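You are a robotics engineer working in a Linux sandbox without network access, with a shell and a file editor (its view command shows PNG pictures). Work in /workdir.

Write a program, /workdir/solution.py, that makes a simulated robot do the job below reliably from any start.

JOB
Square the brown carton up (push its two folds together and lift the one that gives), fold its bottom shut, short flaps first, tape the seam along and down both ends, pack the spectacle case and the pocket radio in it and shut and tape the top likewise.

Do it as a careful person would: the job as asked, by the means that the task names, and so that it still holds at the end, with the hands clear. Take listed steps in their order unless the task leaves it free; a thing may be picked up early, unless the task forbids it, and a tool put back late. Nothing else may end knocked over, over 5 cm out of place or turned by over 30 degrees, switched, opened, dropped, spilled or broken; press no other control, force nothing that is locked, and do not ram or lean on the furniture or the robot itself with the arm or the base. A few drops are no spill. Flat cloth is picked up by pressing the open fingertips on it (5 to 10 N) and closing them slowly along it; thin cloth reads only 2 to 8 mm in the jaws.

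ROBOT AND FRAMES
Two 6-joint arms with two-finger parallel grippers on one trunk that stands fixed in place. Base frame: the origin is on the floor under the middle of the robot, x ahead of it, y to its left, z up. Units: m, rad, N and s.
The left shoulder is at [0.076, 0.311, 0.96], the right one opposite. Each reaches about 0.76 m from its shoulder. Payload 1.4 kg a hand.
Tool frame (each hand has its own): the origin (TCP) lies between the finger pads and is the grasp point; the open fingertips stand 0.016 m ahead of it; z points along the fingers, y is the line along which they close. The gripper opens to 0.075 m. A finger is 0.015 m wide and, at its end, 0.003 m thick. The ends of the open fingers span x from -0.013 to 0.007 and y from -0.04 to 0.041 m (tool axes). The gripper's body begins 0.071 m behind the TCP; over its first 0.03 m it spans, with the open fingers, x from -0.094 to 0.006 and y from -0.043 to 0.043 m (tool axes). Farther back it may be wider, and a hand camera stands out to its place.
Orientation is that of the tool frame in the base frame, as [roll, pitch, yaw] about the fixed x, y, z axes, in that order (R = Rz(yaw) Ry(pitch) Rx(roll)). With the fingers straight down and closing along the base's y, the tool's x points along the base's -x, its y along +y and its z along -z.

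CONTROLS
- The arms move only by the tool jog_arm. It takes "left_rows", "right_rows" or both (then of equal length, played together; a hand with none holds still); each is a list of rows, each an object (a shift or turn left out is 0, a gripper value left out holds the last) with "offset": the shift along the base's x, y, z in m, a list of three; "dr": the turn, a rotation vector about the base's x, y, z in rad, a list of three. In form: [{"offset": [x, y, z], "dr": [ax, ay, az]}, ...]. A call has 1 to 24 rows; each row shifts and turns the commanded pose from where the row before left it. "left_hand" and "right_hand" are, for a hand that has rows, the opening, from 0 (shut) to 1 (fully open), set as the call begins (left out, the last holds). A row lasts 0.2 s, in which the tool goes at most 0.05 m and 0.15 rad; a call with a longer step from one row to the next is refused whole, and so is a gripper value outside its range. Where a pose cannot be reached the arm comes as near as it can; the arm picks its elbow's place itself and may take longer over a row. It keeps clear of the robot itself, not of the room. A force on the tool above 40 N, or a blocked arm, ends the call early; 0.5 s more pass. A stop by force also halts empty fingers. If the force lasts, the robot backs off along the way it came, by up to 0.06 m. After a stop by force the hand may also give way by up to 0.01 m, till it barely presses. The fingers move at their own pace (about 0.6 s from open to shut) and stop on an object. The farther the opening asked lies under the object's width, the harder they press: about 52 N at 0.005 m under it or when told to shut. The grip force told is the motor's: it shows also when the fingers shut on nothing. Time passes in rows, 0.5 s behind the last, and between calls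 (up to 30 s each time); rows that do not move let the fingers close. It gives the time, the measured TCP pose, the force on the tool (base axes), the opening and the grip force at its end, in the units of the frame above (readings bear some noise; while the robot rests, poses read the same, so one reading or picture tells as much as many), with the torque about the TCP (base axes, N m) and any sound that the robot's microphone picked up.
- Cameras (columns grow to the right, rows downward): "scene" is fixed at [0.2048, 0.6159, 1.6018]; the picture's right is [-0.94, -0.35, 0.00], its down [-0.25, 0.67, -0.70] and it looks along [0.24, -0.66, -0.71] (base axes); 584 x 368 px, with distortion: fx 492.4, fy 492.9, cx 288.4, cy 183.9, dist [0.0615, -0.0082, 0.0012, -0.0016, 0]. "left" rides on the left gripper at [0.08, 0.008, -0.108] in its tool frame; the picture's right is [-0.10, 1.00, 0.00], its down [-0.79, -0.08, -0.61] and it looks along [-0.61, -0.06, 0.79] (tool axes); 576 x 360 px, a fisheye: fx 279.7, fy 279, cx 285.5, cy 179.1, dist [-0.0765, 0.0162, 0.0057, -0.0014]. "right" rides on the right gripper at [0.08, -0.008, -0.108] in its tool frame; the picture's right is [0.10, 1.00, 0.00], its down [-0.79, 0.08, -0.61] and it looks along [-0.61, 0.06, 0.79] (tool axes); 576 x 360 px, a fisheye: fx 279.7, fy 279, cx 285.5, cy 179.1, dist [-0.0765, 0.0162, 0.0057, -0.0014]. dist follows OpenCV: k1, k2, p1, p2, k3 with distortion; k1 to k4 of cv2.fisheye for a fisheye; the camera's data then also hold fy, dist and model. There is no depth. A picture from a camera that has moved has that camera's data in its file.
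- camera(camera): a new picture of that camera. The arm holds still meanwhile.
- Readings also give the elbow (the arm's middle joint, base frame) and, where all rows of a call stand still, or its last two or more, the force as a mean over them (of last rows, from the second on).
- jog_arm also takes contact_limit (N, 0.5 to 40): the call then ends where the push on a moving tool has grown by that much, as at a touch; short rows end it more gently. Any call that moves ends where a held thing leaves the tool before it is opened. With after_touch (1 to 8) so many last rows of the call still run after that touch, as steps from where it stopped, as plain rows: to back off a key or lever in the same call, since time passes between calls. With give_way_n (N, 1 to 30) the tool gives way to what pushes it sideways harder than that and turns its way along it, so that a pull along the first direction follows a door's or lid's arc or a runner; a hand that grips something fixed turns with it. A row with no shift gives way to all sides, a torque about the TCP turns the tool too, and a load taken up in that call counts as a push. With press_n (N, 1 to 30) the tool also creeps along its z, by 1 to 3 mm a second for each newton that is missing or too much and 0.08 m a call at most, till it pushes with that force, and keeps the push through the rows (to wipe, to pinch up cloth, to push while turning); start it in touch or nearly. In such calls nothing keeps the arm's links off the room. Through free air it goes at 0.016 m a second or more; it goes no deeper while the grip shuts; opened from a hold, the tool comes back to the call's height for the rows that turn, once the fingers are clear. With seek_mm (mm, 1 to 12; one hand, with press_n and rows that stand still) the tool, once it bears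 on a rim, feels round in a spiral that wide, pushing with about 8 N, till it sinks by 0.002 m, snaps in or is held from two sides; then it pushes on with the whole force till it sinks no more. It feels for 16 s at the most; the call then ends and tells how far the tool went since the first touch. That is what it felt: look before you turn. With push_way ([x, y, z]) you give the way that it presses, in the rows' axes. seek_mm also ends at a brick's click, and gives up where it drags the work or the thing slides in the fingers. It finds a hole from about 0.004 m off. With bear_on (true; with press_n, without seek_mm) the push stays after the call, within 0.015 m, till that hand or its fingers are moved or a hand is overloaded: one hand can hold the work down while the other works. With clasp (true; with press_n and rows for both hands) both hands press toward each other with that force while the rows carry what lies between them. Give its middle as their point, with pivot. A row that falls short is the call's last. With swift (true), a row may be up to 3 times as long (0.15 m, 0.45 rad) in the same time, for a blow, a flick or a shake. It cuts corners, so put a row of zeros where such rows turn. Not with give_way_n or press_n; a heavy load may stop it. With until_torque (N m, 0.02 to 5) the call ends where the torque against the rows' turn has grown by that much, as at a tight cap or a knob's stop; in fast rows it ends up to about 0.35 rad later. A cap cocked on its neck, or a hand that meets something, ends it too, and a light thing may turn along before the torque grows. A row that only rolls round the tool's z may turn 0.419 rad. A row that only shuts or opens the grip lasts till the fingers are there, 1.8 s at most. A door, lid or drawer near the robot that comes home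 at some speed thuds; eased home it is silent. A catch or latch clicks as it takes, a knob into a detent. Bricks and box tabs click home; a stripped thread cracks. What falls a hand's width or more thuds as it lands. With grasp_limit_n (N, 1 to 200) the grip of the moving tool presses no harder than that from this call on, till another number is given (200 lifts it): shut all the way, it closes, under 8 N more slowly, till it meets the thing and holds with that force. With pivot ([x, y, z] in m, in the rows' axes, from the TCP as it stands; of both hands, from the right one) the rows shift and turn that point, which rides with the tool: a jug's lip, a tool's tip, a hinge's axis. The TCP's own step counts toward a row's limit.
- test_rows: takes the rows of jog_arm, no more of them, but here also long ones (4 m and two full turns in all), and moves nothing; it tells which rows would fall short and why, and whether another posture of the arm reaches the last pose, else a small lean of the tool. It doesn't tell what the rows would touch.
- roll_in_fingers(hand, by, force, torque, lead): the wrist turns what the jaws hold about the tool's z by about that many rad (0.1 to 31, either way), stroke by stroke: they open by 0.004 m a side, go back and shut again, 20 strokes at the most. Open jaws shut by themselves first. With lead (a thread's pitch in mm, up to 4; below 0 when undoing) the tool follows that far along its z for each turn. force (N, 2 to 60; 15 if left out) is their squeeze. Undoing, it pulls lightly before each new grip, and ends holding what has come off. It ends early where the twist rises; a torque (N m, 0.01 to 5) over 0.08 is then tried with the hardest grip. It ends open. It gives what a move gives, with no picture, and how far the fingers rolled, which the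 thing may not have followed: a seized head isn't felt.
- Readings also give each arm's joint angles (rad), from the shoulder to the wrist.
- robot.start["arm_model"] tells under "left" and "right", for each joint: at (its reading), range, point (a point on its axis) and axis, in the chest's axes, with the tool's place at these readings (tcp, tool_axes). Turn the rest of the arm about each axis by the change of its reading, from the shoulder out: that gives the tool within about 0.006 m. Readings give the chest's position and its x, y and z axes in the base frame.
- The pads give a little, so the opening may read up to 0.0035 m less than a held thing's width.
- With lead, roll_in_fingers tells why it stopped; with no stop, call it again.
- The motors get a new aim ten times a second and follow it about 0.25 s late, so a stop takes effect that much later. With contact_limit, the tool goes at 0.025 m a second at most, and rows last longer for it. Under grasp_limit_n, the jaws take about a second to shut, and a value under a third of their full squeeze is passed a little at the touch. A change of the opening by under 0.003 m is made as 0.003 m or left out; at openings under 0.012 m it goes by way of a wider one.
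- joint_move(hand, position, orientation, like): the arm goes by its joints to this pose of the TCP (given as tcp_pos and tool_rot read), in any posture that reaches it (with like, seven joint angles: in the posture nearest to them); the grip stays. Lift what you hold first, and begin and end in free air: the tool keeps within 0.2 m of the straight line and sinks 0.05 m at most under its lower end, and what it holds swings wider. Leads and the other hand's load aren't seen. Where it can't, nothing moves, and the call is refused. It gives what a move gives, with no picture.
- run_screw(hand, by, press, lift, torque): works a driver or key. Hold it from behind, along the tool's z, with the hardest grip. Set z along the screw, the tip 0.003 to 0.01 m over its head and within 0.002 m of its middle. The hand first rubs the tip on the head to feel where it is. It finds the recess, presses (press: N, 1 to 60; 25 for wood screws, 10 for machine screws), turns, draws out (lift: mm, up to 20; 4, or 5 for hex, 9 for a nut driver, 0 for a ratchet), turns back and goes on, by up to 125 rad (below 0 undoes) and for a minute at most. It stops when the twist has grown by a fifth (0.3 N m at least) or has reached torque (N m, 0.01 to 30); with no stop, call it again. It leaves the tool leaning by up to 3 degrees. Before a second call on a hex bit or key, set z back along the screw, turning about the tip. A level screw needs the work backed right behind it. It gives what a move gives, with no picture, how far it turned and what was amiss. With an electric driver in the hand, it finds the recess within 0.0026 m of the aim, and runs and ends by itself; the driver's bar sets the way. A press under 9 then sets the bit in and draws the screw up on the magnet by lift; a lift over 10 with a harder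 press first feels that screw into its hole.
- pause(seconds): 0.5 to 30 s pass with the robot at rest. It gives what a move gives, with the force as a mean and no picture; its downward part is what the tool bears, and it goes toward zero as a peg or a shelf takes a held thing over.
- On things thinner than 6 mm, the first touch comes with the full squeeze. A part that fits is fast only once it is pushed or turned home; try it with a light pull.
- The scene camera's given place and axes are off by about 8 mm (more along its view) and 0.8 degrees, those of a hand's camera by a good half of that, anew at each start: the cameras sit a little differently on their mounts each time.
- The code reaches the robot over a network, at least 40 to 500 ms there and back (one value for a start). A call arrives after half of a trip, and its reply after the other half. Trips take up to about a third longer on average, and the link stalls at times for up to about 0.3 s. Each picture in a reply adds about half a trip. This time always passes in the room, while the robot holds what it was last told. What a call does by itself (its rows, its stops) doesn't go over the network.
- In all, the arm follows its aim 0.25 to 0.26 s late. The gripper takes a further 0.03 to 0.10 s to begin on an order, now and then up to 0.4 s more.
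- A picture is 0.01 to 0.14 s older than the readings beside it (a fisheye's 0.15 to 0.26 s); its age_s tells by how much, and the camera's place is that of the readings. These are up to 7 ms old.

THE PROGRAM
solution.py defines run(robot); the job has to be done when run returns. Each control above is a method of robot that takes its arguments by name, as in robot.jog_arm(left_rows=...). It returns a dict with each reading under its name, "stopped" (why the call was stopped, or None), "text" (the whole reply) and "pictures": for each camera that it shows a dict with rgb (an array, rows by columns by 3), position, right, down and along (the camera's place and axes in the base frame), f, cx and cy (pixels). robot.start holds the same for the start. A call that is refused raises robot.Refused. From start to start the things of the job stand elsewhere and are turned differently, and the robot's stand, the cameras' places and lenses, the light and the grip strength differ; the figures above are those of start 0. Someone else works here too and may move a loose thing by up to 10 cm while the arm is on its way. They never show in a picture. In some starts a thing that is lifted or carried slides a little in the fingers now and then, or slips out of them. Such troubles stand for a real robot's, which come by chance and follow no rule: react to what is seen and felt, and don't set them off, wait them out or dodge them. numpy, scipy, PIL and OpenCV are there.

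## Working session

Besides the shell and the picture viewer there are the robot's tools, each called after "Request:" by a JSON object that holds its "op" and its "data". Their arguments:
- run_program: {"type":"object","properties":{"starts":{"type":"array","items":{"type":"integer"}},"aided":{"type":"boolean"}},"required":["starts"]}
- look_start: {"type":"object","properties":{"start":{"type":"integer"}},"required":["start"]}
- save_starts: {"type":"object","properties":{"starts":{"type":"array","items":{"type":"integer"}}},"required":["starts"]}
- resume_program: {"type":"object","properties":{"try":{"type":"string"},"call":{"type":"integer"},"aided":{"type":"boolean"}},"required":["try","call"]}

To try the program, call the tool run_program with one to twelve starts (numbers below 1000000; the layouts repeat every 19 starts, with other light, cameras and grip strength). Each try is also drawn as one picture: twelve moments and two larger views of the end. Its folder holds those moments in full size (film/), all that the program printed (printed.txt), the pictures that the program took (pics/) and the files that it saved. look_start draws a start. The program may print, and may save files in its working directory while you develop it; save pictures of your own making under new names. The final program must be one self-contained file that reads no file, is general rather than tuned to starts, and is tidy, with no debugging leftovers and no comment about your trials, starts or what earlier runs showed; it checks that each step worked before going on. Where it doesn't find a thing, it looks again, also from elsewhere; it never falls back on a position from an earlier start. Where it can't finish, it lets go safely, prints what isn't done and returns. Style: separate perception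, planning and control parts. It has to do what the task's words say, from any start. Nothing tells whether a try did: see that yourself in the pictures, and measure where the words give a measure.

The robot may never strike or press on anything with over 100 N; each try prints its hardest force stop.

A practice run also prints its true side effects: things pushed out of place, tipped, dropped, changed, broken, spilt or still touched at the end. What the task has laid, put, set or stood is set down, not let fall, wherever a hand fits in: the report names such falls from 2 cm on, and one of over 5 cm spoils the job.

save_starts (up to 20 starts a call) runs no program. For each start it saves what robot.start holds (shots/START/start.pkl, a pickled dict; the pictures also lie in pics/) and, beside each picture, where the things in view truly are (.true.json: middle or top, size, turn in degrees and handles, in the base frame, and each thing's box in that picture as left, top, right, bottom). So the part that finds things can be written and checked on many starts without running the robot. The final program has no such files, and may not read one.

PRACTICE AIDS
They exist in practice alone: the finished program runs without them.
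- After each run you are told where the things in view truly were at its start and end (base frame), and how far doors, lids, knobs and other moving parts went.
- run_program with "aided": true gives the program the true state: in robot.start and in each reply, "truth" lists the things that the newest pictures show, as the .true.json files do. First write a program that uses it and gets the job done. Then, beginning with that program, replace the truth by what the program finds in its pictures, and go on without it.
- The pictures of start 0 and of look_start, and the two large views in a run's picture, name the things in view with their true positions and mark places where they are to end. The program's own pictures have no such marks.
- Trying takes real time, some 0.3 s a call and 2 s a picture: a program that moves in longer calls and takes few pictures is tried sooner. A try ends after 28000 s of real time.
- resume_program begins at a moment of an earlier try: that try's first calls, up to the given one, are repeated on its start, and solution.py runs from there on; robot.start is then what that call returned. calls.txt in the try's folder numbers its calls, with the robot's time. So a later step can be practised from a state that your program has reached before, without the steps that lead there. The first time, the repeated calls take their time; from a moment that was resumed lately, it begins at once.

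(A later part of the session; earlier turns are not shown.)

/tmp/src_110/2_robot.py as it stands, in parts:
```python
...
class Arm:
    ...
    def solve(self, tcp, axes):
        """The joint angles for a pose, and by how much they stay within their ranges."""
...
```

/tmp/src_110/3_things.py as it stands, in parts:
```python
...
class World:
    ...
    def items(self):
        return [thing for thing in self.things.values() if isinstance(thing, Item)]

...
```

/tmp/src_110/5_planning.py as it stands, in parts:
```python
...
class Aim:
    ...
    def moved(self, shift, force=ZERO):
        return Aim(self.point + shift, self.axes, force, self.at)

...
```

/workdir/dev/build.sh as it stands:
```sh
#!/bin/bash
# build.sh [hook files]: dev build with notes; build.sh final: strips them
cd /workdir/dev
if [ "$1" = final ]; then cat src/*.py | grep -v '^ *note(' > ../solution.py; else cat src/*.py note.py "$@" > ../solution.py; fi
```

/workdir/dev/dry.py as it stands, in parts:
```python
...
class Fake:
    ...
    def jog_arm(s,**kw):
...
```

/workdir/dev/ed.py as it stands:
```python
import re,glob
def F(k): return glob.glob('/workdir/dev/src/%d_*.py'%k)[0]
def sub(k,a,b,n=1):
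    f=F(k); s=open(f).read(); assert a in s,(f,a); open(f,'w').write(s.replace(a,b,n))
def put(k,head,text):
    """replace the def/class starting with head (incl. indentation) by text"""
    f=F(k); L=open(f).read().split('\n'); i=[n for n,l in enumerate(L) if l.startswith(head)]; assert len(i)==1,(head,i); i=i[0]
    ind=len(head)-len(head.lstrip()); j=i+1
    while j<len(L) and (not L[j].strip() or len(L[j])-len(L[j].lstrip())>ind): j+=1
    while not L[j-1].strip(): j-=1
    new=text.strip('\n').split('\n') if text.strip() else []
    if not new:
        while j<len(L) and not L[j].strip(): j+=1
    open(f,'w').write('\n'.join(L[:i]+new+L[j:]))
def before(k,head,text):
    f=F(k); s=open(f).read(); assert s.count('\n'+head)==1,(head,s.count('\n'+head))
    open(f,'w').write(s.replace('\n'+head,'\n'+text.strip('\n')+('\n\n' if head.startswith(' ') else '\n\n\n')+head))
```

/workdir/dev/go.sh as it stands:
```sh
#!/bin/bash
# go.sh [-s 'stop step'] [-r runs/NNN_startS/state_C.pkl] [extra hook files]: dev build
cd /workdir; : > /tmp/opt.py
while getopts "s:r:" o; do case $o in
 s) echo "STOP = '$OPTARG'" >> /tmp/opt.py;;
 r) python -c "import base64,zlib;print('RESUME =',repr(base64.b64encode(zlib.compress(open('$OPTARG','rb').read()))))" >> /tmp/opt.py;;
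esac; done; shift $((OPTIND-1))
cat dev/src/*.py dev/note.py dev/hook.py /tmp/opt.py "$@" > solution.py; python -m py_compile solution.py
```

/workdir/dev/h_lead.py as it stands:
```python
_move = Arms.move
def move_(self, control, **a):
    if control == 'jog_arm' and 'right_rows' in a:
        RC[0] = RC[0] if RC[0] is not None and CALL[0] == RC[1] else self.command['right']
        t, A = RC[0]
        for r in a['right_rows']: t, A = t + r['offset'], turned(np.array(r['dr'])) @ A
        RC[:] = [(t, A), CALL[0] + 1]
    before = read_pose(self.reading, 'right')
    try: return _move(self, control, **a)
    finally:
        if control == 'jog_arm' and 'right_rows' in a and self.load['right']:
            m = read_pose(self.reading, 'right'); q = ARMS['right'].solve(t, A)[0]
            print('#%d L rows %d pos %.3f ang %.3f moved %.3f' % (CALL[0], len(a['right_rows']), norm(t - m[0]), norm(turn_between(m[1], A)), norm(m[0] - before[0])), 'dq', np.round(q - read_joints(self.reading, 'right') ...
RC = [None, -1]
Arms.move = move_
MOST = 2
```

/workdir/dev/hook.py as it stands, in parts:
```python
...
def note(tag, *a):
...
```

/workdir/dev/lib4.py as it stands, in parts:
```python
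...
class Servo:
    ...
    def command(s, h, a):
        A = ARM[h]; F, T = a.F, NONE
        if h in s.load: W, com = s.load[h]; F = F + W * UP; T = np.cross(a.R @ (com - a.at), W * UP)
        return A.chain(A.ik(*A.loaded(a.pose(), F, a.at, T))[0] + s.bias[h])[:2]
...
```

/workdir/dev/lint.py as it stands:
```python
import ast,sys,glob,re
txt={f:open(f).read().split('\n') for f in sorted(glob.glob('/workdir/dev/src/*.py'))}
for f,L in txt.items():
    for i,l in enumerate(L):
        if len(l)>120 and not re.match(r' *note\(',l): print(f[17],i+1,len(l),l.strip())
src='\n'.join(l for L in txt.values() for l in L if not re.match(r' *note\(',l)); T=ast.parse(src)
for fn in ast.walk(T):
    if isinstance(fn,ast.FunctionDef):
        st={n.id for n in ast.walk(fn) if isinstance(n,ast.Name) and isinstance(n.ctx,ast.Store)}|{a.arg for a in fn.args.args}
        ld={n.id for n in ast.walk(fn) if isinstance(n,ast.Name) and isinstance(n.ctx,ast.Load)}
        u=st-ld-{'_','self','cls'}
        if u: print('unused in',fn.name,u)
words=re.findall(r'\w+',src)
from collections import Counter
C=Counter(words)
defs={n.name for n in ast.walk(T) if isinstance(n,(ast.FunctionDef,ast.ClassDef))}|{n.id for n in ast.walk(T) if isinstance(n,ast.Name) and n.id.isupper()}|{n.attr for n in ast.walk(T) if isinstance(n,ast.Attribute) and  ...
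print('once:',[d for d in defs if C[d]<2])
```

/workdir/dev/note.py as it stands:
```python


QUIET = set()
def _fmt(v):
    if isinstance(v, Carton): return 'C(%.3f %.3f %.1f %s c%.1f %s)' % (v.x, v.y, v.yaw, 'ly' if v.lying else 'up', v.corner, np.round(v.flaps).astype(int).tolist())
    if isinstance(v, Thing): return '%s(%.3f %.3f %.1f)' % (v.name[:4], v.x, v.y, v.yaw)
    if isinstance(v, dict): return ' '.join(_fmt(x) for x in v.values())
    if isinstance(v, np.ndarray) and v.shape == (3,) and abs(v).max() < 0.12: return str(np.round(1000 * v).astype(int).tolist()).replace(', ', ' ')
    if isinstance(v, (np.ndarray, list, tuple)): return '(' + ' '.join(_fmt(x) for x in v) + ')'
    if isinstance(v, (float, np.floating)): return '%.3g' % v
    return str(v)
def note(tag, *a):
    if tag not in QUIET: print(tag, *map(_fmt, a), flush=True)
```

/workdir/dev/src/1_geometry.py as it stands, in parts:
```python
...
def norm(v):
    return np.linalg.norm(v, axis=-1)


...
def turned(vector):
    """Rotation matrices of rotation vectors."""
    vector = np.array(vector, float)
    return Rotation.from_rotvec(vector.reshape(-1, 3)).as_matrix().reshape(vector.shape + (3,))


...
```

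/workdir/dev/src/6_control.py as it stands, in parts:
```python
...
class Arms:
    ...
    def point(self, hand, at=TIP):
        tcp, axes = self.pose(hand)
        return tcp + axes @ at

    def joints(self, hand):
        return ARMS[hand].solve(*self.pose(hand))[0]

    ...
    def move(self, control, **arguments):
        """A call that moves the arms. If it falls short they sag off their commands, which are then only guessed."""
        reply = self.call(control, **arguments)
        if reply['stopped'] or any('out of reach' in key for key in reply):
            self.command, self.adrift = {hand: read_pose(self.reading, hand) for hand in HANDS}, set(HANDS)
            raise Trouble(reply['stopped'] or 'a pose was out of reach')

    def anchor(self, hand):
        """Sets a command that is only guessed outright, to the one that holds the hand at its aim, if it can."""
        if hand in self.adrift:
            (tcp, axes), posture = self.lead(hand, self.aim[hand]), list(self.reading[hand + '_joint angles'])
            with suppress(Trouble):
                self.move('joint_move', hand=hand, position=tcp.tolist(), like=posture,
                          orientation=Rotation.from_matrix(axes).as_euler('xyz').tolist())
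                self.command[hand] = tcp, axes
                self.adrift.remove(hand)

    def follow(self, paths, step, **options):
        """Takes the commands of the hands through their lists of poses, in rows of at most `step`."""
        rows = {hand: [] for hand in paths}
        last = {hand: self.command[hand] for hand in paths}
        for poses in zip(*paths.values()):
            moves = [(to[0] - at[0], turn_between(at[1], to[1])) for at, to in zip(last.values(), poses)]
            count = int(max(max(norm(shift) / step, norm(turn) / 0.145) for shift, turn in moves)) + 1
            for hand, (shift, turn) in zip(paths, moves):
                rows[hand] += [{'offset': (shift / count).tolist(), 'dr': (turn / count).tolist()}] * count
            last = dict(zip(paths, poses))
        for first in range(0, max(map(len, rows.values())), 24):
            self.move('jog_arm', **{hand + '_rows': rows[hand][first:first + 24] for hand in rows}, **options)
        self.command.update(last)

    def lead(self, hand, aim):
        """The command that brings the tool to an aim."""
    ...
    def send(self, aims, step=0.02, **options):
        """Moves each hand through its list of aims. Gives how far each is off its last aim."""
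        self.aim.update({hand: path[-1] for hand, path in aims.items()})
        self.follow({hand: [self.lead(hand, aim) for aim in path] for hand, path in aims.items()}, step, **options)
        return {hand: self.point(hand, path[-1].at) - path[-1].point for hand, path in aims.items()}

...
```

Request:
{"op": "resume_program", "data": {"try": "115_start1007", "call": 294}}

```text
start 1007: the program ran to its end; ended at 499 s after 16 calls; force stops 0; side effects: tape gun is still touched; picture: runs/117_start1007/film.png
truly, at the start (base frame, m): spectacle case middle [0.456, 0.22, 0.757], turned 0.0 degrees; brown carton inside top [0.486, -0.071, 0.813], turned -121.0 degrees; pocket radio middle [0.538, 0.217, 0.77], turned 86.0 degrees; brown carton right wall middle [0.425, -0.25, 0.739], turned to 2.0 degrees (shut 90.0, open 0.0); brown carton right bottom flap middle [0.357, -0.209, 0.739], turned to -0.0 degrees (shut 90.0, open 0.0); red tape gun middle [0.497, -0.593, 0.764], turned -3.0 degrees; brown carton back wall middle [0.443, -0.22, 0.746], turned to 178.0 degrees (shut 90.0, open 0.0); brown carton back bottom flap middle [0.371, -0.177, 0.746], turned to 0.0 degrees (shut 90.0, open 0.0); brown carton back top flap middle [0.515, -0.263, 0.746], turned to 0.0 degrees (shut 90.0, open 0.0); lost property tray middle [0.496, 0.218, 0.742], turned -2.0 degrees
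truly, at the end (base frame, m): brown carton middle [0.538, -0.233, 0.856], turned -2.0 degrees; spectacle case middle [0.456, 0.22, 0.757], turned 0.0 degrees; brown carton inside top [0.541, -0.157, 0.896], turned -2.0 degrees; pocket radio middle [0.538, 0.217, 0.77], turned 86.0 degrees; brown carton back bottom flap middle [0.549, -0.118, 0.902], turned to 90.4 degrees (shut 90.0, open 0.0); brown carton left bottom flap middle [0.47, -0.156, 0.893], turned to 97.2 degrees (shut 90.0, open 0.0); red tape gun middle [0.402, -0.22, 1.042], turned -36.0 degrees; brown carton back wall middle [0.551, -0.08, 0.856], turned to 92.6 degrees (shut 90.0, open 0.0); brown carton left wall middle [0.433, -0.152, 0.856], turned to 87.4 degrees (shut 90.0, open 0.0); brown carton front bottom flap middle [0.54, -0.195, 0.902], turned to 90.4 degrees (shut 90.0, open 0.0); brown carton right bottom flap middle [0.618, -0.158, 0.893], turned to 97.4 degrees (shut 90.0, open 0.0); brown carton left top flap middle [0.433, -0.152, 0.777], turned to -0.0 degrees (shut 90.0, open 0.0); brown carton right top flap middle [0.656, -0.161, 0.777], turned to -0.1 degrees (shut 90.0, open 0.0); lost property tray middle [0.496, 0.218, 0.742], turned -2.0 degrees; carton leaflet middle [0.827, -0.213, 0.868], turned -90.0 degrees
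truly, parts that move: brown carton right wall turns from 90 (shut) to 0 (open) degrees: 2 at the start, 2 to 87.4 on the way, 87.4 at the end; brown carton right bottom flap turns from 90 (shut) to 0 (open) degrees: -0 at the start, -0 to 97.5 on the way, 97.4 at the end; brown carton back wall turns from 90 (shut) to 0 (open) degrees: 178 at the start, 92.6 to 178 on the way, 92.6 at the end; brown carton back bottom flap turns from 90 (shut) to 0 (open) degrees: 0 at the start, 0 to 90.4 on the way, 90.4 at the end; brown carton back top flap turns from 90 (shut) to 0 (open) degrees: 0 at the start, -0.1 to 0.1 on the way, 0.1 at the end; brown carton front bottom flap turns from 90 (shut) to 0 (open) degrees: 52 at the start, 52 to 90.5 on the way, 90.4 at the end; brown carton left bottom flap turns from 90 (shut) to 0 (open) degrees: 97.3 at the start, 97.2 to 97.3 on the way, 97.2 at the end; brown carton left wall turns from 90 (shut) to 0 (open) degrees: 87.4 at the start, 87.4 to 87.4 on the way, 87.4 at the end
{'stopped': None, 'right_tcp_pos': [0.275, 0.005, 1.0418], 'right_tool_rot': [-1.827, 0.848, -0.836], 'right_force': [0.4, -1.3, -6.1], 'right_ft_torque': [0.1, 0.27, 0.07], 'right_finger_gap': 0.0218, 'right_grasp_force': 51.7, 'right_joint angles': [1.11, -0.442, 0.0, 2.59, -0.407, 1.749, -0.675], 'right_elbow': [0.0189, -0.3829, 1.1991]}
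jm    pos 0.039 ang 0.120 [1.11, -0.475, 0.0, 2.445, -0.106, 1.737, -0.644] [1.4, -2.2, -6.9] [0.2, 0.1, 0.04] None
still pos 0.039 ang 0.122 [1.108, -0.475, 0.0, 2.445, -0.106, 1.737, -0.644] [-0.1, -0.6, -5.0] [0.16, 0.17, 0.02] None
tiny  pos 0.039 ang 0.122 [1.108, -0.475, 0.0, 2.445, -0.106, 1.737, -0.644] [0.5, 0.5, -4.8] [0.18, 0.2, -0.01] None
jm    pos 0.037 ang 0.115 [1.105, -0.483, 0.0, 2.33, 0.01, 1.733, -0.644] [-0.5, -1.8, -6.9] [0.23, 0.15, -0.01] None
still pos 0.037 ang 0.115 [1.107, -0.483, 0.0, 2.33, 0.01, 1.733, -0.644] [0.6, -0.2, -6.0] [0.23, 0.21, 0.02] None
tiny  pos 0.037 ang 0.115 [1.107, -0.483, 0.0, 2.33, 0.01, 1.733, -0.644] [1.3, -0.5, -5.4] [0.19, 0.17, 0.0] None
jm    pos 0.037 ang 0.124 [0.983, -0.661, 0.0, 2.321, 0.201, 1.618, -0.665] [-0.3, 0.6, -6.1] [0.2, 0.14, -0.07] None
still pos 0.037 ang 0.123 [0.984, -0.66, 0.0, 2.321, 0.199, 1.62, -0.665] [-1.2, -0.6, -4.3] [0.18, 0.19, -0.05] None
tiny  pos 0.037 ang 0.123 [0.984, -0.661, 0.0, 2.321, 0.199, 1.62, -0.665] [-0.2, 0.5, -4.4] [0.22, 0.16, -0.02] None
jm    pos 0.033 ang 0.151 [-0.024, -0.553, 0.0, 2.241, 0.298, 0.642, -0.915] [-3.3, 1.8, -7.0] [0.12, 0.16, -0.05] None
still pos 0.033 ang 0.151 [-0.024, -0.553, 0.0, 2.241, 0.298, 0.642, -0.913] [-0.1, 0.2, -4.0] [0.16, 0.15, 0.0] None
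tiny  pos 0.033 ang 0.151 [-0.024, -0.553, 0.0, 2.241, 0.298, 0.642, -0.913] [-0.8, 0.1, -5.3] [0.12, 0.16, 0.0] None
refused it found no way there; nothing moved
refused it found no way there; nothing moved
refused it found no way there; nothing moved
refused it found no way there; nothing moved
```

View /workdir/runs/115_start1007/film.png

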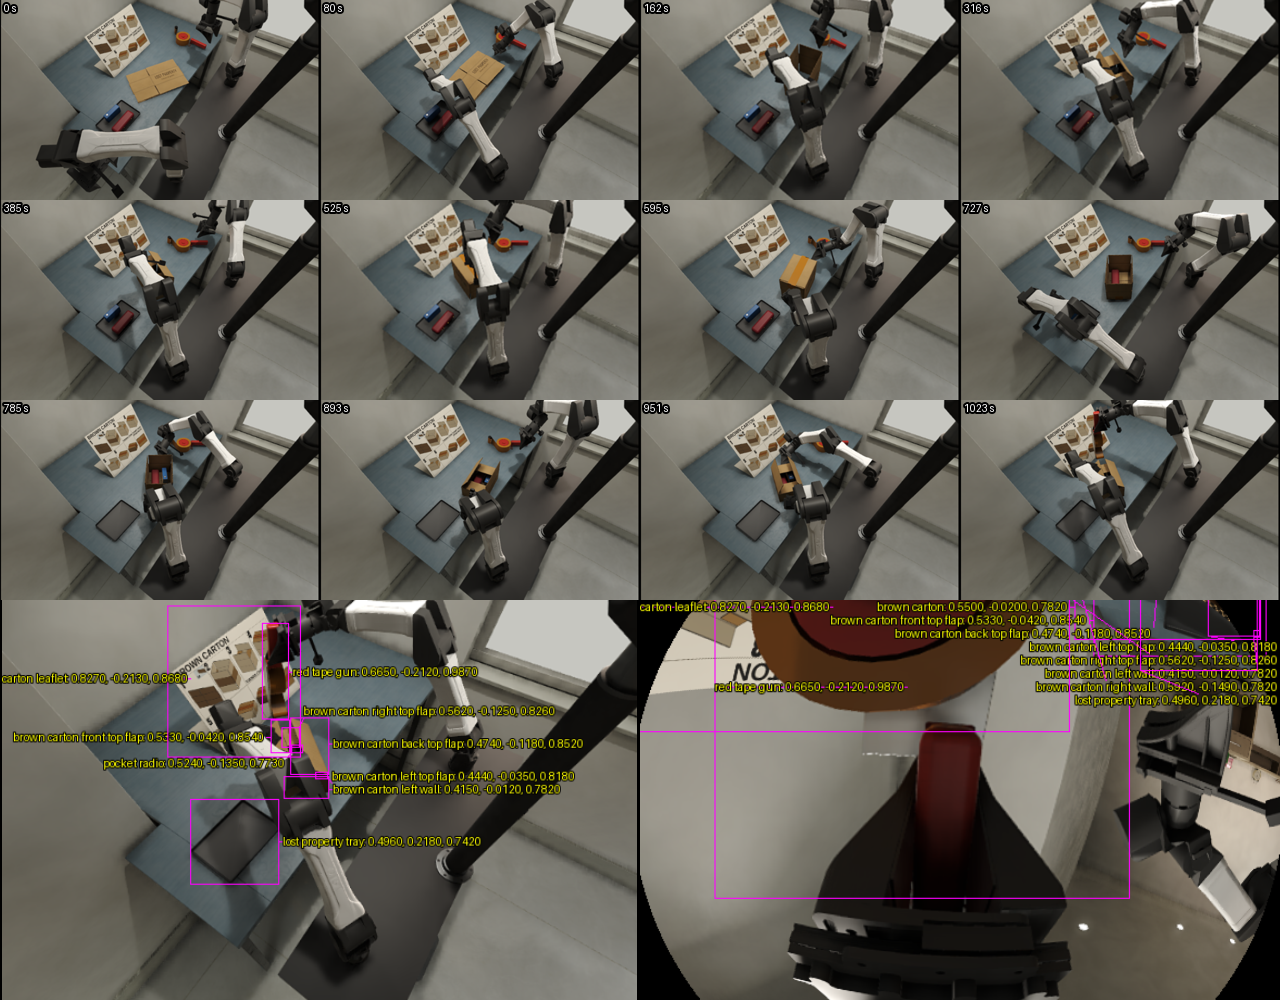

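```bash
cd /workdir; cat dev/h_lead.py > /tmp/h.py; cat >> /tmp/h.py <<'E'
_sight = Job.sight_gun
def sight_(self):
    try: _sight(self)
    finally: print({k: v for k, v in self.arms.reading.items() if k[:4] in ('left', 'righ')}); raise KeyboardInterrupt
Job.sight_gun = sight_
E
dev/go.sh -r runs/115_start1007/state_609.pkl /tmp/h.py
```

```text
(no output)
```

Request:
{"op": "resume_program", "data": {"try": "115_start1007", "call": 609, "aided": true}}

```text
start 1007: the program ran to its end; ended at 1026 s after 18 calls; force stops 0; side effects: tape gun is still touched; picture: runs/118_start1007/film.png
truly, at the start (base frame, m): spectacle case middle [0.456, 0.22, 0.757], turned 0.0 degrees; brown carton inside top [0.486, -0.071, 0.813], turned -121.0 degrees; pocket radio middle [0.538, 0.217, 0.77], turned 86.0 degrees; brown carton right wall middle [0.425, -0.25, 0.739], turned to 2.0 degrees (shut 90.0, open 0.0); brown carton right bottom flap middle [0.357, -0.209, 0.739], turned to -0.0 degrees (shut 90.0, open 0.0); red tape gun middle [0.497, -0.593, 0.764], turned -3.0 degrees; brown carton back wall middle [0.443, -0.22, 0.746], turned to 178.0 degrees (shut 90.0, open 0.0); brown carton back bottom flap middle [0.371, -0.177, 0.746], turned to 0.0 degrees (shut 90.0, open 0.0); brown carton back top flap middle [0.515, -0.263, 0.746], turned to 0.0 degrees (shut 90.0, open 0.0); lost property tray middle [0.496, 0.218, 0.742], turned -2.0 degrees
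truly, at the end (base frame, m): brown carton middle [0.55, -0.019, 0.782], turned -37.0 degrees; spectacle case middle [0.548, -0.078, 0.76], turned 56.0 degrees; pocket radio middle [0.529, -0.134, 0.773], turned 148.0 degrees; red tape gun middle [0.678, -0.208, 1.02], turned -12.0 degrees; brown carton back top flap middle [0.474, -0.118, 0.853], turned to 50.1 degrees (shut 90.0, open 0.0); brown carton front top flap middle [0.533, -0.042, 0.854], turned to 47.4 degrees (shut 90.0, open 0.0); brown carton right top flap middle [0.562, -0.124, 0.826], turned to 87.0 degrees (shut 90.0, open 0.0); brown carton left top flap middle [0.444, -0.035, 0.818], turned to 99.0 degrees (shut 90.0, open 0.0); brown carton right bottom flap middle [0.562, -0.124, 0.74], turned to 89.7 degrees (shut 90.0, open 0.0); brown carton left wall middle [0.414, -0.013, 0.782], turned to 90.2 degrees (shut 90.0, open 0.0); carton leaflet middle [0.827, -0.213, 0.868], turned -90.0 degrees; lost property tray middle [0.496, 0.218, 0.742], turned -2.0 degrees
truly, parts that move: brown carton right wall turns from 90 (shut) to 0 (open) degrees: 2 at the start, 2 to 90.2 on the way, 90.2 at the end; brown carton right bottom flap turns from 90 (shut) to 0 (open) degrees: -0 at the start, -0 to 89.7 on the way, 89.7 at the end; brown carton back wall turns from 90 (shut) to 0 (open) degrees: 178 at the start, 89.7 to 178 on the way, 89.8 at the end; brown carton back bottom flap turns from 90 (shut) to 0 (open) degrees: 0 at the start, 0 to 90.4 on the way, 90 at the end; brown carton back top flap turns from 90 (shut) to 0 (open) degrees: 0 at the start, -1.3 to 89.3 on the way, 50.1 at the end; brown carton left bottom flap turns from 90 (shut) to 0 (open) degrees: 97.2 at the start,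 89.7 to 97.2 on the way, 89.7 at the end; brown carton front bottom flap turns from 90 (shut) to 0 (open) degrees: 90.5 at the start, 90 to 90.5 on the way, 90 at the end; brown carton left wall turns from 90 (shut) to 0 (open) degrees: 87.4 at the start, 87.4 to 90.3 on the way, 90.2 at the end
#609 taping the t load 0.568 [-22 1 0] (1.58 3.08 0.0923)
{'left_tcp_pos': [0.5311, -0.1162, 1.0236], 'left_tool_rot': [3.121, 0.963, 2.456], 'left_force': [-0.1, 0.8, 0.8], 'left_mean force': [0.54, -0.29, 0.35], 'left_ft_torque': [0.02, -0.01, -0.02], 'left_finger_gap': 0.0749, 'left_grasp_force': 0.0, 'left_joint angles': [0.738, 0.805, 0.0, 0.791, 0.583, 1.634, 0.03], 'left_elbow': [0.216, 0.1589, 1.1431], 'right_tcp_pos': [0.6515, -0.1871, 1.0966], 'right_tool_rot': [-2.047, 1.199, -1.171], 'right_force': [0.3, 0.7, -3.7], 'right_mean force': [1.07, -0.01, -4.34], 'right_ft_torque': [0.12, 0.11, -0.01], 'right_finger_gap': 0.0218, 'right_grasp_force': 51.6, 'right_joint angles': [0.009, 0.527, 0.0, 1.302, -0.01, 0.747, -0.517], 'right_elbow': [0.2129, -0.2989, 1.188]}
end #627 t=1025 cpu=3
```

```bash
cd /workdir; cat > solution.py <<'E'
import numpy as np
from scipy.spatial.transform import Rotation as R
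def run(robot):
    s = robot.start; h = 'right'
    p0 = np.array(s[h + '_tcp_pos']); r0 = R.from_euler('xyz', s[h + '_tool_rot']); print(p0, r0.as_matrix().round(2).tolist())
    def lag(r, p, rot):
        return 'pos %.3f ang %.3f F %.1f %s' % (np.linalg.norm(p - r[h + '_tcp_pos']), (rot * R.from_euler('xyz', r[h + '_tool_rot']).inv()).magnitude(), np.linalg.norm(r[h + '_force']), str(r.get('stopped'))[:17])
    for d, turn in (((0, 0, .07), (0, 0, 0)), ((0, 0, .12), (0, -.2, 0)), ((0, -.1, .12), (0, -.4, 0)), ((0.02, -.2, .14), (0, -.6, 0)), ((0.05, -.2, .16), (0, -.8, 0)), ((0.08, -.2, .16), (0, -.8, -.4)), ((0.1, -.25, .16), (0, -1, -.6)), ((0.05, -.25, .16), (0, -.5, -.6))):
        p, rot = p0 + d, R.from_rotvec([0, 0, turn[2]]) * R.from_rotvec([0, turn[1], 0]) * r0
        for rows in ([0, 0, 0], [0.0005] * 4, [0.004] * 5, [-0.004] * 5):
            try:
                r = robot.joint_move(hand=h, position=p.tolist(), orientation=rot.as_euler('xyz').tolist(), like=s[h + '_joint angles'])
            except robot.Refused as e:
                print('refused', e); break
            a = lag(r, p, rot)
            r = robot.jog_arm(right_rows=[{'offset': [0, 0, z]} for z in rows]); print(d, rows[0], a, '|', lag(r, p + [0, 0, sum(rows)], rot))
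E
```

```text
(no output)
```

Request:
{"op": "resume_program", "data": {"try": "115_start1007", "call": 623}}

```text
start 1007: the program ran to its end; ended at 1097 s after 57 calls; force stops 1, the hardest at 40 N; side effects: tape gun is still touched; picture: runs/119_start1007/film.png
truly, at the start (base frame, m): spectacle case middle [0.456, 0.22, 0.757], turned 0.0 degrees; brown carton inside top [0.486, -0.071, 0.813], turned -121.0 degrees; pocket radio middle [0.538, 0.217, 0.77], turned 86.0 degrees; brown carton right wall middle [0.425, -0.25, 0.739], turned to 2.0 degrees (shut 90.0, open 0.0); brown carton right bottom flap middle [0.357, -0.209, 0.739], turned to -0.0 degrees (shut 90.0, open 0.0); red tape gun middle [0.497, -0.593, 0.764], turned -3.0 degrees; brown carton back wall middle [0.443, -0.22, 0.746], turned to 178.0 degrees (shut 90.0, open 0.0); brown carton back bottom flap middle [0.371, -0.177, 0.746], turned to 0.0 degrees (shut 90.0, open 0.0); brown carton back top flap middle [0.515, -0.263, 0.746], turned to 0.0 degrees (shut 90.0, open 0.0); lost property tray middle [0.496, 0.218, 0.742], turned -2.0 degrees
truly, at the end (base frame, m): brown carton middle [0.55, -0.019, 0.782], turned -37.0 degrees; spectacle case middle [0.548, -0.078, 0.76], turned 56.0 degrees; pocket radio middle [0.529, -0.134, 0.773], turned 148.0 degrees; red tape gun middle [0.722, -0.475, 1.039], turned -78.0 degrees; brown carton front top flap middle [0.533, -0.042, 0.854], turned to 47.4 degrees (shut 90.0, open 0.0); brown carton back top flap middle [0.474, -0.118, 0.853], turned to 50.1 degrees (shut 90.0, open 0.0); brown carton left top flap middle [0.444, -0.035, 0.818], turned to 99.0 degrees (shut 90.0, open 0.0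); brown carton right top flap middle [0.562, -0.124, 0.826], turned to 87.0 degrees (shut 90.0, open 0.0); brown carton left wall middle [0.414, -0.013, 0.782], turned to 90.2 degrees (shut 90.0, open 0.0); brown carton back wall middle [0.457, -0.141, 0.782], turned to 89.8 degrees (shut 90.0, open 0.0); brown carton right wall middle [0.592, -0.148, 0.782], turned to 90.2 degrees (shut 90.0, open 0.0); brown carton back bottom flap middle [0.48, -0.111, 0.737], turned to 90.0 degrees (shut 90.0, open 0.0); brown carton right bottom flap middle [0.562, -0.124, 0.74], turned to 89.7 degrees (shut 90.0, open 0.0); lost property tray middle [0.496, 0.218, 0.742], turned -2.0 degrees; carton leaflet middle [0.841, -0.208, 0.868], turned -86.0 degrees
truly, parts that move: brown carton right wall turns from 90 (shut) to 0 (open) degrees: 2 at the start, 2 to 90.2 on the way, 90.2 at the end; brown carton right bottom flap turns from 90 (shut) to 0 (open) degrees: -0 at the start, -0 to 89.7 on the way, 89.7 at the end; brown carton back wall turns from 90 (shut) to 0 (open) degrees: 178 at the start, 89.8 to 178 on the way, 89.8 at the end; brown carton back bottom flap turns from 90 (shut) to 0 (open) degrees: 0 at the start, 0 to 90 on the way, 90 at the end; brown carton back top flap turns from 90 (shut) to 0 (open) degrees: 0 at the start, 0 to 50.1 on the way, 50.1 at the end; brown carton front top flap turns from 90 (shut) to 0 (open) degrees: 47.4 at the start, 47.4 to 47.4 on the way, 47.4 at the end; brown carton right top flap turns from 90 (shut) to 0 (open) degrees: 87 at the start, 87 to 87 on the way, 87 at the end; brown carton left top flap turns from 90 (shut) to 0 (open) degrees: 99 at the start, 99 to 99 on the way, 99 at the end
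None
(0, 0, 0.07) 0.004 pos 0.037 ang 0.127 F 4.2 None | pos 0.036 ang 0.124 F 10.5 None
(0, 0, 0.07) -0.004 pos 0.050 ang 0.156 F 7.0 None | pos 0.044 ang 0.145 F 4.7 None
(0, 0, 0.12) 0 pos 0.050 ang 0.153 F 3.9 None | pos 0.084 ang 0.279 F 3.0 stopped in row 3 
(0, 0, 0.12) 0.0005 pos 0.058 ang 0.179 F 6.0 None | pos 0.085 ang 0.288 F 3.3 stopped in row 4 
(0, 0, 0.12) 0.004 pos 0.053 ang 0.168 F 7.8 None | pos 0.043 ang 0.150 F 9.9 None
(0, 0, 0.12) -0.004 pos 0.056 ang 0.179 F 4.9 None | pos 0.086 ang 0.296 F 3.2 stopped in row 5 
(0, -0.1, 0.12) 0 pos 0.055 ang 0.171 F 6.3 None | pos 0.088 ang 0.306 F 3.7 stopped in row 3 
(0, -0.1, 0.12) 0.0005 pos 0.056 ang 0.188 F 7.9 None | pos 0.054 ang 0.183 F 7.3 None
(0, -0.1, 0.12) 0.004 pos 0.052 ang 0.182 F 4.1 None | pos 0.044 ang 0.162 F 4.9 None
(0, -0.1, 0.12) -0.004 pos 0.051 ang 0.183 F 4.8 None | pos 0.086 ang 0.323 F 4.7 stopped in row 5 
(0.02, -0.2, 0.14) 0 pos 0.041 ang 0.153 F 12.0 None | pos 0.043 ang 0.160 F 5.4 None
(0.02, -0.2, 0.14) 0.0005 pos 0.043 ang 0.160 F 5.5 None | pos 0.043 ang 0.162 F 10.6 None
(0.02, -0.2, 0.14) 0.004 pos 0.041 ang 0.160 F 5.4 None | pos 0.041 ang 0.157 F 8.5 None
(0.02, -0.2, 0.14) -0.004 pos 0.056 ang 0.195 F 10.7 None | pos 0.085 ang 0.325 F 4.8 stopped in row 5 
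refused it found no way there; nothing moved
(0.08, -0.2, 0.16) 0 pos 0.058 ang 0.188 F 5.0 None | pos 0.097 ang 0.325 F 2.8 stopped in row 3 
(0.08, -0.2, 0.16) 0.0005 pos 0.066 ang 0.211 F 8.8 None | pos 0.109 ang 0.359 F 2.5 stopped in row 4 
(0.08, -0.2, 0.16) 0.004 pos 0.079 ang 0.226 F 5.8 None | pos 0.120 ang 0.384 F 5.5 stopped in row 5 
(0.08, -0.2, 0.16) -0.004 pos 0.071 ang 0.213 F 7.5 None | pos 0.118 ang 0.367 F 4.2 stopped in row 5 
(0.1, -0.25, 0.16) 0 pos 0.054 ang 0.167 F 11.6 None | pos 0.152 ang 0.455 F 4.1 stopped in row 3 
(0.1, -0.25, 0.16) 0.0005 pos 0.077 ang 0.220 F 5.9 None | pos 0.106 ang 0.290 F 30.1 None
(0.1, -0.25, 0.16) 0.004 pos 0.179 ang 0.504 F 6.0 stopped (right ha | pos 0.192 ang 0.526 F 28.8 None
(0.1, -0.25, 0.16) -0.004 pos 0.135 ang 0.338 F 27.3 None | pos 0.091 ang 0.241 F 9.4 None
(0.05, -0.25, 0.16) 0 pos 0.051 ang 0.178 F 4.0 None | pos 0.049 ang 0.167 F 4.7 None
(0.05, -0.25, 0.16) 0.0005 pos 0.053 ang 0.176 F 4.9 None | pos 0.104 ang 0.335 F 3.3 stopped in row 4 
(0.05, -0.25, 0.16) 0.004 pos 0.072 ang 0.203 F 9.0 None | pos 0.058 ang 0.179 F 8.3 None
(0.05, -0.25, 0.16) -0.004 pos 0.068 ang 0.204 F 10.6 None | pos 0.113 ang 0.354 F 2.9 stopped in row 5
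```

```bash
cd /workdir/dev; cat > /tmp/e.py <<'E'
from ed import *
put(6, '    def anchor', '''
    def set_command(self, hand, command):
        """Sets a hand's command outright; the arm goes there by its joints."""
        self.move('joint_move', hand=hand, position=command[0].tolist(), like=self.reading[hand + '_joint angles'],
                  orientation=Rotation.from_matrix(command[1]).as_euler('xyz').tolist())
        self.command[hand] = command
        self.adrift.discard(hand)

    def anchor(self, hand):
        """Replaces a command that is only guessed by the one that holds the hand at its aim, if the robot will."""
        if hand in self.adrift:
            with suppress(Trouble):
                self.set_command(hand, self.lead(hand, self.aim[hand]))

    def jog(self, rows, **options):
        """Plays rows for the hands. At their end a mere load can make an arm count as blocked; that is undone."""
        wanted = dict(self.command)
        for hand in rows:
            for row in rows[hand]:
                wanted[hand] = wanted[hand][0] + row['offset'], turned(np.array(row['dr'])) @ wanted[hand][1]
        try:
            self.move('jog_arm', **{hand + '_rows': rows[hand] for hand in rows}, **options)
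        except Trouble as stop:
            sagging = [hand for hand in rows
                       if self.load[hand] and f'row {len(rows[hand])} ({hand} hand): the arm was blocked' in str(stop)]
            if not sagging:
                raise
            self.set_command(sagging[0], wanted[sagging[0]])
            self.follow({OTHER[sagging[0]]: [wanted[OTHER[sagging[0]]]]}, 0.01)
        self.command = wanted
''')
sub(6, """            self.move('jog_arm', **{hand + '_rows': rows[hand][first:first + 24] for hand in rows}, **options)
        self.command.update(last)
""", """            self.jog({hand: rows[hand][first:first + 24] for hand in rows}, **options)
""")
E
PYTHONPATH=. python /tmp/e.py; cd ..; python dev/lint.py; cat > /tmp/h.py <<'E'
_stick = Job.stick_tape
def stick_(self, roller):
    a = self.arms; home = a.aim['right']; left = a.aim['left']
    def show(tag): print(tag, 'R', np.round(1000 * (a.point('right', a.aim['right'].at) - a.aim['right'].point)), 'L', np.round(1000 * (a.point('left', left.at) - left.point)), a.reading['left_force'], a.adrift)
    show('before')
    for d in ((0.0, -0.06, 0.12), (0.02, -0.1, 0.12), (0.02, -0.1, 0.09), (0.03, -0.12, 0.07)):
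        a.send({'right': [home.moved(np.array(d))]}, 0.01); show(str(d))
    a.send({'right': [home]}, 0.01); show('after')
    _stick(self, roller)
Job.stick_tape = stick_
E
dev/go.sh -s 'putting the tape' -r runs/115_start1007/state_609.pkl /tmp/h.py
```

```text
once: []
```

Request:
{"op": "resume_program", "data": {"try": "115_start1007", "call": 609, "aided": true}}

```text
start 1007: the program ran to its end; ended at 1117 s after 86 calls; force stops 3, the hardest at 40 N; side effects: carton back top is still touched; carton front top is still touched; tape gun is still touched; picture: runs/120_start1007/film.png
truly, at the start (base frame, m): spectacle case middle [0.456, 0.22, 0.757], turned 0.0 degrees; brown carton inside top [0.486, -0.071, 0.813], turned -121.0 degrees; pocket radio middle [0.538, 0.217, 0.77], turned 86.0 degrees; brown carton right wall middle [0.425, -0.25, 0.739], turned to 2.0 degrees (shut 90.0, open 0.0); brown carton right bottom flap middle [0.357, -0.209, 0.739], turned to -0.0 degrees (shut 90.0, open 0.0); red tape gun middle [0.497, -0.593, 0.764], turned -3.0 degrees; brown carton back wall middle [0.443, -0.22, 0.746], turned to 178.0 degrees (shut 90.0, open 0.0); brown carton back bottom flap middle [0.371, -0.177, 0.746], turned to 0.0 degrees (shut 90.0, open 0.0); brown carton back top flap middle [0.515, -0.263, 0.746], turned to 0.0 degrees (shut 90.0, open 0.0); lost property tray middle [0.496, 0.218, 0.742], turned -2.0 degrees
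truly, at the end (base frame, m): brown carton middle [0.564, -0.031, 0.782], turned -37.0 degrees; spectacle case middle [0.56, -0.089, 0.76], turned 56.0 degrees; pocket radio middle [0.541, -0.145, 0.773], turned 148.0 degrees; brown carton left top flap middle [0.458, -0.048, 0.818], turned to 98.9 degrees (shut 90.0, open 0.0); brown carton front top flap middle [0.542, -0.06, 0.841], turned to 70.8 degrees (shut 90.0, open 0.0); brown carton back top flap middle [0.492, -0.125, 0.84], turned to 71.2 degrees (shut 90.0, open 0.0); red tape gun middle [0.642, -0.299, 1.004], turned -175.0 degrees; brown carton left wall middle [0.428, -0.025, 0.782], turned to 90.2 degrees (shut 90.0, open 0.0); brown carton right top flap middle [0.576, -0.137, 0.825], turned to 88.6 degrees (shut 90.0, open 0.0); brown carton back wall middle [0.47, -0.153, 0.782], turned to 89.8 degrees (shut 90.0, open 0.0); brown carton right bottom flap middle [0.576, -0.137, 0.74], turned to 89.7 degrees (shut 90.0, open 0.0); brown carton right wall middle [0.606, -0.16, 0.782], turned to 90.2 degrees (shut 90.0, open 0.0); carton leaflet middle [0.827, -0.213, 0.868], turned -90.0 degrees; lost property tray middle [0.496, 0.218, 0.742], turned -2.0 degrees
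truly, parts that move: brown carton right wall turns from 90 (shut) to 0 (open) degrees: 2 at the start, 2 to 90.2 on the way, 90.2 at the end; brown carton right bottom flap turns from 90 (shut) to 0 (open) degrees: -0 at the start, -0 to 89.7 on the way, 89.7 at the end; brown carton back wall turns from 90 (shut) to 0 (open) degrees: 178 at the start, 89.8 to 178 on the way, 89.8 at the end; brown carton back bottom flap turns from 90 (shut) to 0 (open) degrees: 0 at the start, 0 to 90 on the way, 90 at the end; brown carton back top flap turns from 90 (shut) to 0 (open) degrees: 0 at the start, 0 to 90.3 on the way, 71.2 at the end; brown carton front top flap turns from 90 (shut) to 0 (open) degrees: 47.4 at the start, 47.4 to 90.3 on the way, 70.8 at the end; brown carton right top flap turns from 90 (shut) to 0 (open) degrees: 87 at the start, 87 to 90 on the way, 88.6 at the end; brown carton left top flap turns from 90 (shut) to 0 (open) degrees: 99 at the start, 98.9 to 99 on the way, 98.9 at the end
#609 taping the t load 0.6 [-19 0 -2] (2.7 -1.82 -0.145)
before R [5. 1. 6.] L [-4.  2. -2.] [-3.3, 1.8, 9.2] set()
  #638 STOP stopped in row 10 (right hand): the arm was blocked; the commanded pose is now the measured one []
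  #640 STOP stopped in row 3 (right hand): the force on the tool passed its limit at 40 N (the readings are from after the stop); the commanded pose is now the me []
#640 TROUBLE ['seal', 'tape', 'stick_', 'follow_', 'jog', 'follow_', 'jog', 'move']
Trouble: stopped in row 3 (right hand): the force on the tool passed its limit at 40 N (the readings are from after the stop); the commanded pose is now the measured one.
load 0.697 [14 -5 -1] (2.52 -0.838 1.02)
before R [ 5.  2. 10.] L [-3.  2. -3.] [-1.3, 0.3, 10.8] set()
(0.0, -0.06, 0.12) R [-20.   4. -35.] L [-3.  2. -3.] [-0.6, 1.1, 11.4] set()
(0.02, -0.1, 0.12) R [-42.   8. -57.] L [-3.  2. -3.] [-2.3, 1.1, 12.2] set()
(0.02, -0.1, 0.09) R [-46.   9. -69.] L [-3.  2. -3.] [-1.0, 0.3, 11.2] set()
  #668 STOP stopped in row 3 (right hand): the force on the tool passed its limit at 40 N (the readings are from after the stop); the commanded pose is now the me []
#668 TROUBLE ['seal', 'tape', 'stick_', 'follow_', 'jog', 'move']
Trouble: stopped in row 3 (right hand): the force on the tool passed its limit at 40 N (the readings are from after the stop); the commanded pose is now the measured one.
load 0.656 [1 -1 1] (3.78 0.49 -0.709)
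before R [3. 1. 9.] L [-3.  5. -3.] [-4.3, 2.2, 11.0] set()
(0.0, -0.06, 0.12) R [-21.   4. -35.] L [-3.  4. -3.] [-2.1, 1.0, 11.5] set()
  #694 STOP stopped in row 4 (right hand): the arm was blocked; the commanded pose is now the measured one []
  #695 STOP stopped (right hand): the force on the tool passed its limit at 40 N (the readings are from after the stop); the commanded pose is now the measured on []
#695 TROUBLE ['seal', 'tape', 'stick_', 'follow_', 'jog', 'set_command', 'move']
end #695 t=1117 cpu=12
```

```bash
cd /workdir; cat > /tmp/h.py <<'E'
_stick = Job.stick_tape
def stick_(self, roller):
    a = self.arms; home = a.aim['right']; left = a.aim['left']
    def show(tag): print(tag, 'R', np.round(1000 * (a.point('right', a.aim['right'].at) - a.aim['right'].point)), 'lag %.3f' % norm(a.command['right'][0] - a.reading['right_tcp_pos']), 'reach %.2f %.2f' % (ARMS['right'].solve(*a.command['right'])[1], ARMS['right'].solve(*a.command['right'])[0][2]), 'L', np.round(1000 * (a.point('left', left.at) - left.point)), a.reading['left_force'], a.adrift)
    show('before')
    for d in ((0, 0, 0.03), (0, 0, 0.0), (-0.03, -0.06, 0.05), (-0.03, -0.06, 0.02), (-0.03, -0.06, 0.01), (-0.05, -0.12, 0.05), (-0.05, -0.12, 0.02), (-0.05, -0.12, 0.01)):
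        a.send({'right': [home.moved(np.array(d))]}, 0.005); show(str(d))
    a.send({'right': [home]}, 0.01); show('after')
    _stick(self, roller)
Job.stick_tape = stick_
MOST = 1
E
dev/go.sh -s 'putting the tape' -r runs/115_start1007/state_609.pkl /tmp/h.py
```

```text
(no output)
```

Request:
{"op": "resume_program", "data": {"try": "115_start1007", "call": 609, "aided": true}}

```text
start 1007: the program ran to its end; ended at 1159 s after 92 calls; force stops 0; side effects: none; picture: runs/121_start1007/film.png
truly, at the start (base frame, m): spectacle case middle [0.456, 0.22, 0.757], turned 0.0 degrees; brown carton inside top [0.486, -0.071, 0.813], turned -121.0 degrees; pocket radio middle [0.538, 0.217, 0.77], turned 86.0 degrees; brown carton right wall middle [0.425, -0.25, 0.739], turned to 2.0 degrees (shut 90.0, open 0.0); brown carton right bottom flap middle [0.357, -0.209, 0.739], turned to -0.0 degrees (shut 90.0, open 0.0); red tape gun middle [0.497, -0.593, 0.764], turned -3.0 degrees; brown carton back wall middle [0.443, -0.22, 0.746], turned to 178.0 degrees (shut 90.0, open 0.0); brown carton back bottom flap middle [0.371, -0.177, 0.746], turned to 0.0 degrees (shut 90.0, open 0.0); brown carton back top flap middle [0.515, -0.263, 0.746], turned to 0.0 degrees (shut 90.0, open 0.0); lost property tray middle [0.496, 0.218, 0.742], turned -2.0 degrees
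truly, at the end (base frame, m): brown carton middle [0.56, -0.027, 0.782], turned -37.0 degrees; brown carton back top flap middle [0.49, -0.119, 0.828], turned to 90.1 degrees (shut 90.0, open 0.0); brown carton left top flap middle [0.454, -0.044, 0.818], turned to 98.9 degrees (shut 90.0, open 0.0); brown carton back wall middle [0.467, -0.149, 0.782], turned to 89.8 degrees (shut 90.0, open 0.0); brown carton left wall middle [0.424, -0.021, 0.782], turned to 90.2 degrees (shut 90.0, open 0.0); brown carton front top flap middle [0.537, -0.057, 0.828], turned to 90.3 degrees (shut 90.0, open 0.0); brown carton right top flap middle [0.573, -0.132, 0.824], turned to 90.0 degrees (shut 90.0, open 0.0); brown carton right wall middle [0.603, -0.155, 0.782], turned to 90.2 degrees (shut 90.0, open 0.0); lost property tray middle [0.496, 0.218, 0.742], turned -2.0 degrees; red tape gun middle [0.474, -0.558, 0.764], turned 32.0 degrees; carton leaflet middle [0.827, -0.213, 0.868], turned -90.0 degrees
truly, parts that move: brown carton right wall turns from 90 (shut) to 0 (open) degrees: 2 at the start, 2 to 90.2 on the way, 90.2 at the end; brown carton right bottom flap turns from 90 (shut) to 0 (open) degrees: -0 at the start, -0 to 89.7 on the way, 89.7 at the end; brown carton back wall turns from 90 (shut) to 0 (open) degrees: 178 at the start, 89.8 to 178 on the way, 89.8 at the end; brown carton back bottom flap turns from 90 (shut) to 0 (open) degrees: 0 at the start, 0 to 90 on the way, 90 at the end; brown carton back top flap turns from 90 (shut) to 0 (open) degrees: 0 at the start, 0 to 90.2 on the way, 90.1 at the end; brown carton front top flap turns from 90 (shut) to 0 (open) degrees: 47.4 at the start, 47.4 to 90.3 on the way, 90.3 at the end; brown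 carton right top flap turns from 90 (shut) to 0 (open) degrees: 87 at the start, 87 to 90 on the way, 90 at the end; brown carton left top flap turns from 90 (shut) to 0 (open) degrees: 99 at the start, 98.9 to 99 on the way, 98.9 at the end
#609 taping the t load 0.568 [-20 1 -2] (2.01 5.77 0.0685)
before R [3. 0. 4.] lag 0.048 reach 0.67 -0.29 L [-3.  4. -2.] [-0.1, -0.2, 10.7] set()
(0, 0, 0.03) R [6. 0. 9.] lag 0.043 reach 0.52 -0.42 L [-3.  4. -2.] [-0.2, 0.6, 10.9] set()
  #639 STOP stopped in row 6 (right hand): the arm was blocked; the commanded pose is now the measured one []
(0, 0, 0.0) R [ 3. -0. -3.] lag 0.056 reach 0.66 -0.29 L [ 1. -0. -3.] [-1.8, 1.0, 11.5] {'left'}
(-0.03, -0.06, 0.05) R [ 6.  1. -2.] lag 0.048 reach 0.54 -0.37 L [ 2. -0. -3.] [-1.8, 0.8, 11.5] {'left'}
(-0.03, -0.06, 0.02) R [5. 2. 3.] lag 0.044 reach 0.54 -0.23 L [ 2. -0. -3.] [-2.4, 1.7, 12.0] {'left'}
(-0.03, -0.06, 0.01) R [5. 2. 4.] lag 0.043 reach 0.54 -0.19 L [ 2. -0. -3.] [-2.2, 2.2, 12.2] {'left'}
(-0.05, -0.12, 0.05) R [5. 3. 7.] lag 0.034 reach 0.40 -0.38 L [ 2. -0. -3.] [0.2, 0.4, 12.3] {'left'}
(-0.05, -0.12, 0.02) R [5. 3. 3.] lag 0.038 reach 0.40 -0.24 L [ 2. -0. -3.] [-1.9, 0.8, 12.3] {'left'}
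(-0.05, -0.12, 0.01) R [4. 2. 4.] lag 0.038 reach 0.40 -0.20 L [ 2. -0. -3.] [-1.6, 1.0, 13.2] {'left'}
after R [6. 0. 9.] lag 0.044 reach 0.66 -0.29 L [ 2. -0. -3.] [-1.2, 1.3, 12.3] {'left'}
  #649 STOP stopped in row 4 (right hand): the arm was blocked; the commanded pose is now the measured one []
taped TTTTTTTTTT.
#701 putting the  end #701 t=1158 cpu=5
```

```bash
cd /workdir; dev/build.sh final; python -m py_compile solution.py; python dev/lint.py; cp solution.py dev/final_2.py; grep -c "note(" solution.py; wc -l solution.py; diff dev/final_1.py dev/final_2.py
```

```text
once: []
0
2865 solution.py
6a7
> from contextlib import suppress
1786c1787
<         self.sounds = ''
---
>         self.sounds, self.adrift = '', set()
1830,1834c1831,1866
<     def relax(self, hand):
<         """Makes the pose that the hand is in its command."""
<         self.command[hand] = read_pose(self.reading, hand)
<         self.call('joint_move', hand=hand, position=list(self.reading[hand + '_tcp_pos']),
<                   orientation=list(self.reading[hand + '_tool_rot']), like=list(self.reading[hand + '_joint angles']))
---
>     def move(self, control, **arguments):
>         """A call that moves the arms. If it falls short they sag off their commands, which are then only guessed."""
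>         reply = self.call(control, **arguments)
>         if reply['stopped'] or any('out of reach' in key for key in reply):
>             self.command, self.adrift = {hand: read_pose(self.reading, hand) for hand in HANDS}, set(HANDS)
>             raise Trouble(reply['stopped'] or 'a pose was out of reach')
> 
>     def set_command(self, hand, command):
>         """Sets a hand's command outright; the arm goes there by its joints."""
>         self.move('joint_move', hand=hand, position=command[0].tolist(), like=self.reading[hand + '_joint angles'],
>                   orientation=Rotation.from_matrix(command[1]).as_euler('xyz').tolist())
>         self.command[hand] = command
>         self.adrift.discard(hand)
> 
>     def anchor(self, hand):
>         """Replaces a command that is only guessed by the one that holds the hand at its aim, if the robot will."""
>         if hand in self.adrift:
>             with suppress(Trouble):
>                 self.set_command(hand, self.lead(hand, self.aim[hand]))
> 
>     def jog(self, rows, **options):
>         """Plays rows for the hands. At their end a mere load can make an arm count as blocked; that is undone."""
>         wanted = dict(self.command)
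>         for hand in rows:
>             for row in rows[hand]:
>                 wanted[hand] = wanted[hand][0] + row['offset'], turned(np.array(row['dr'])) @ wanted[hand][1]
>         try:
>             self.move('jog_arm', **{hand + '_rows': rows[hand] for hand in rows}, **options)
>         except Trouble as stop:
>             sagging = [hand for hand in rows
>                        if self.load[hand] and f'row {len(rows[hand])} ({hand} hand): the arm was blocked' in str(stop)]
>             if not sagging:
>                 raise
>             self.set_command(sagging[0], wanted[sagging[0]])
>             self.follow({OTHER[sagging[0]]: [wanted[OTHER[sagging[0]]]]}, 0.01)
>         self.command = wanted
1847,1855c1879
<             reply = self.call('jog_arm', **{hand + '_rows': rows[hand][first:first + 24] for hand in rows}, **options)
<             if reply['stopped']:
<                 self.command = {hand: read_pose(self.reading, hand) for hand in HANDS}
<                 raise Trouble(reply['stopped'])
<             if any('out of reach' in key for key in reply):
<                 for hand in paths:
<                     self.relax(hand)
<                 raise Trouble('a pose was out of reach')
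<         self.command.update(last)
---
>             self.jog({hand: rows[hand][first:first + 24] for hand in rows}, **options)
1901a1926
>         self.anchor(hand)
1995c2020,2023
<         """Fits a thing to the views, after a search within a spread if one is given."""
---
>         """Fits a thing to the views, after a search within a spread if one is given.
> 
>         Brown things behind a standing carton can draw its flaps away, so it is fitted once more, closely.
>         """
1998c2026,2030
<         return self.calibration.fit(views, [guess], screens, (20, 14, 9, 6, 4, 3))[0]
---
>         wide = self.calibration.fit(views, [guess], screens, (20, 14, 9, 6, 4, 3))[0]
>         if not isinstance(guess, Carton) or guess.lying:
>             return wide
>         close = self.calibration.fit(views, [guess.at(wide.thing.place, wide.thing.yaw)], screens, (9, 6, 4, 3))[0]
>         return close if close.agreement > wide.agreement - 0.03 else wide
2136a2169
>             arms.anchor(hand)
2334c2367,2369
<         creasing, start = Creasing(self.world.carton, wall, slant), self.world.carton.flaps[wall]
---
>         carton = self.world.carton
>         creasing, start = Creasing(carton, wall, slant), carton.flaps[wall]
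>         self.world.put(carton, carton.folded({wall: Creasing.RESTING}), carton.folded({wall: 0}))
2345c2380
<         self.world.put(self.world.carton.folded({wall: Creasing.RESTING}))
---
>         self.world.put(carton.folded({wall: Creasing.RESTING}))
2590a2626
>             self.world.put(self.world.carton.folded({NEAR: 90, FAR: 90}))
2594c2630
<                 if min(self.world.carton.flaps[NEAR:]) > 75 and taped.sum() >= max(seen.sum() - 1, 8):
---
>                 if min(self.world.carton.flaps[NEAR:]) > 66 and taped.sum() >= max(seen.sum() - 1, 8):
```

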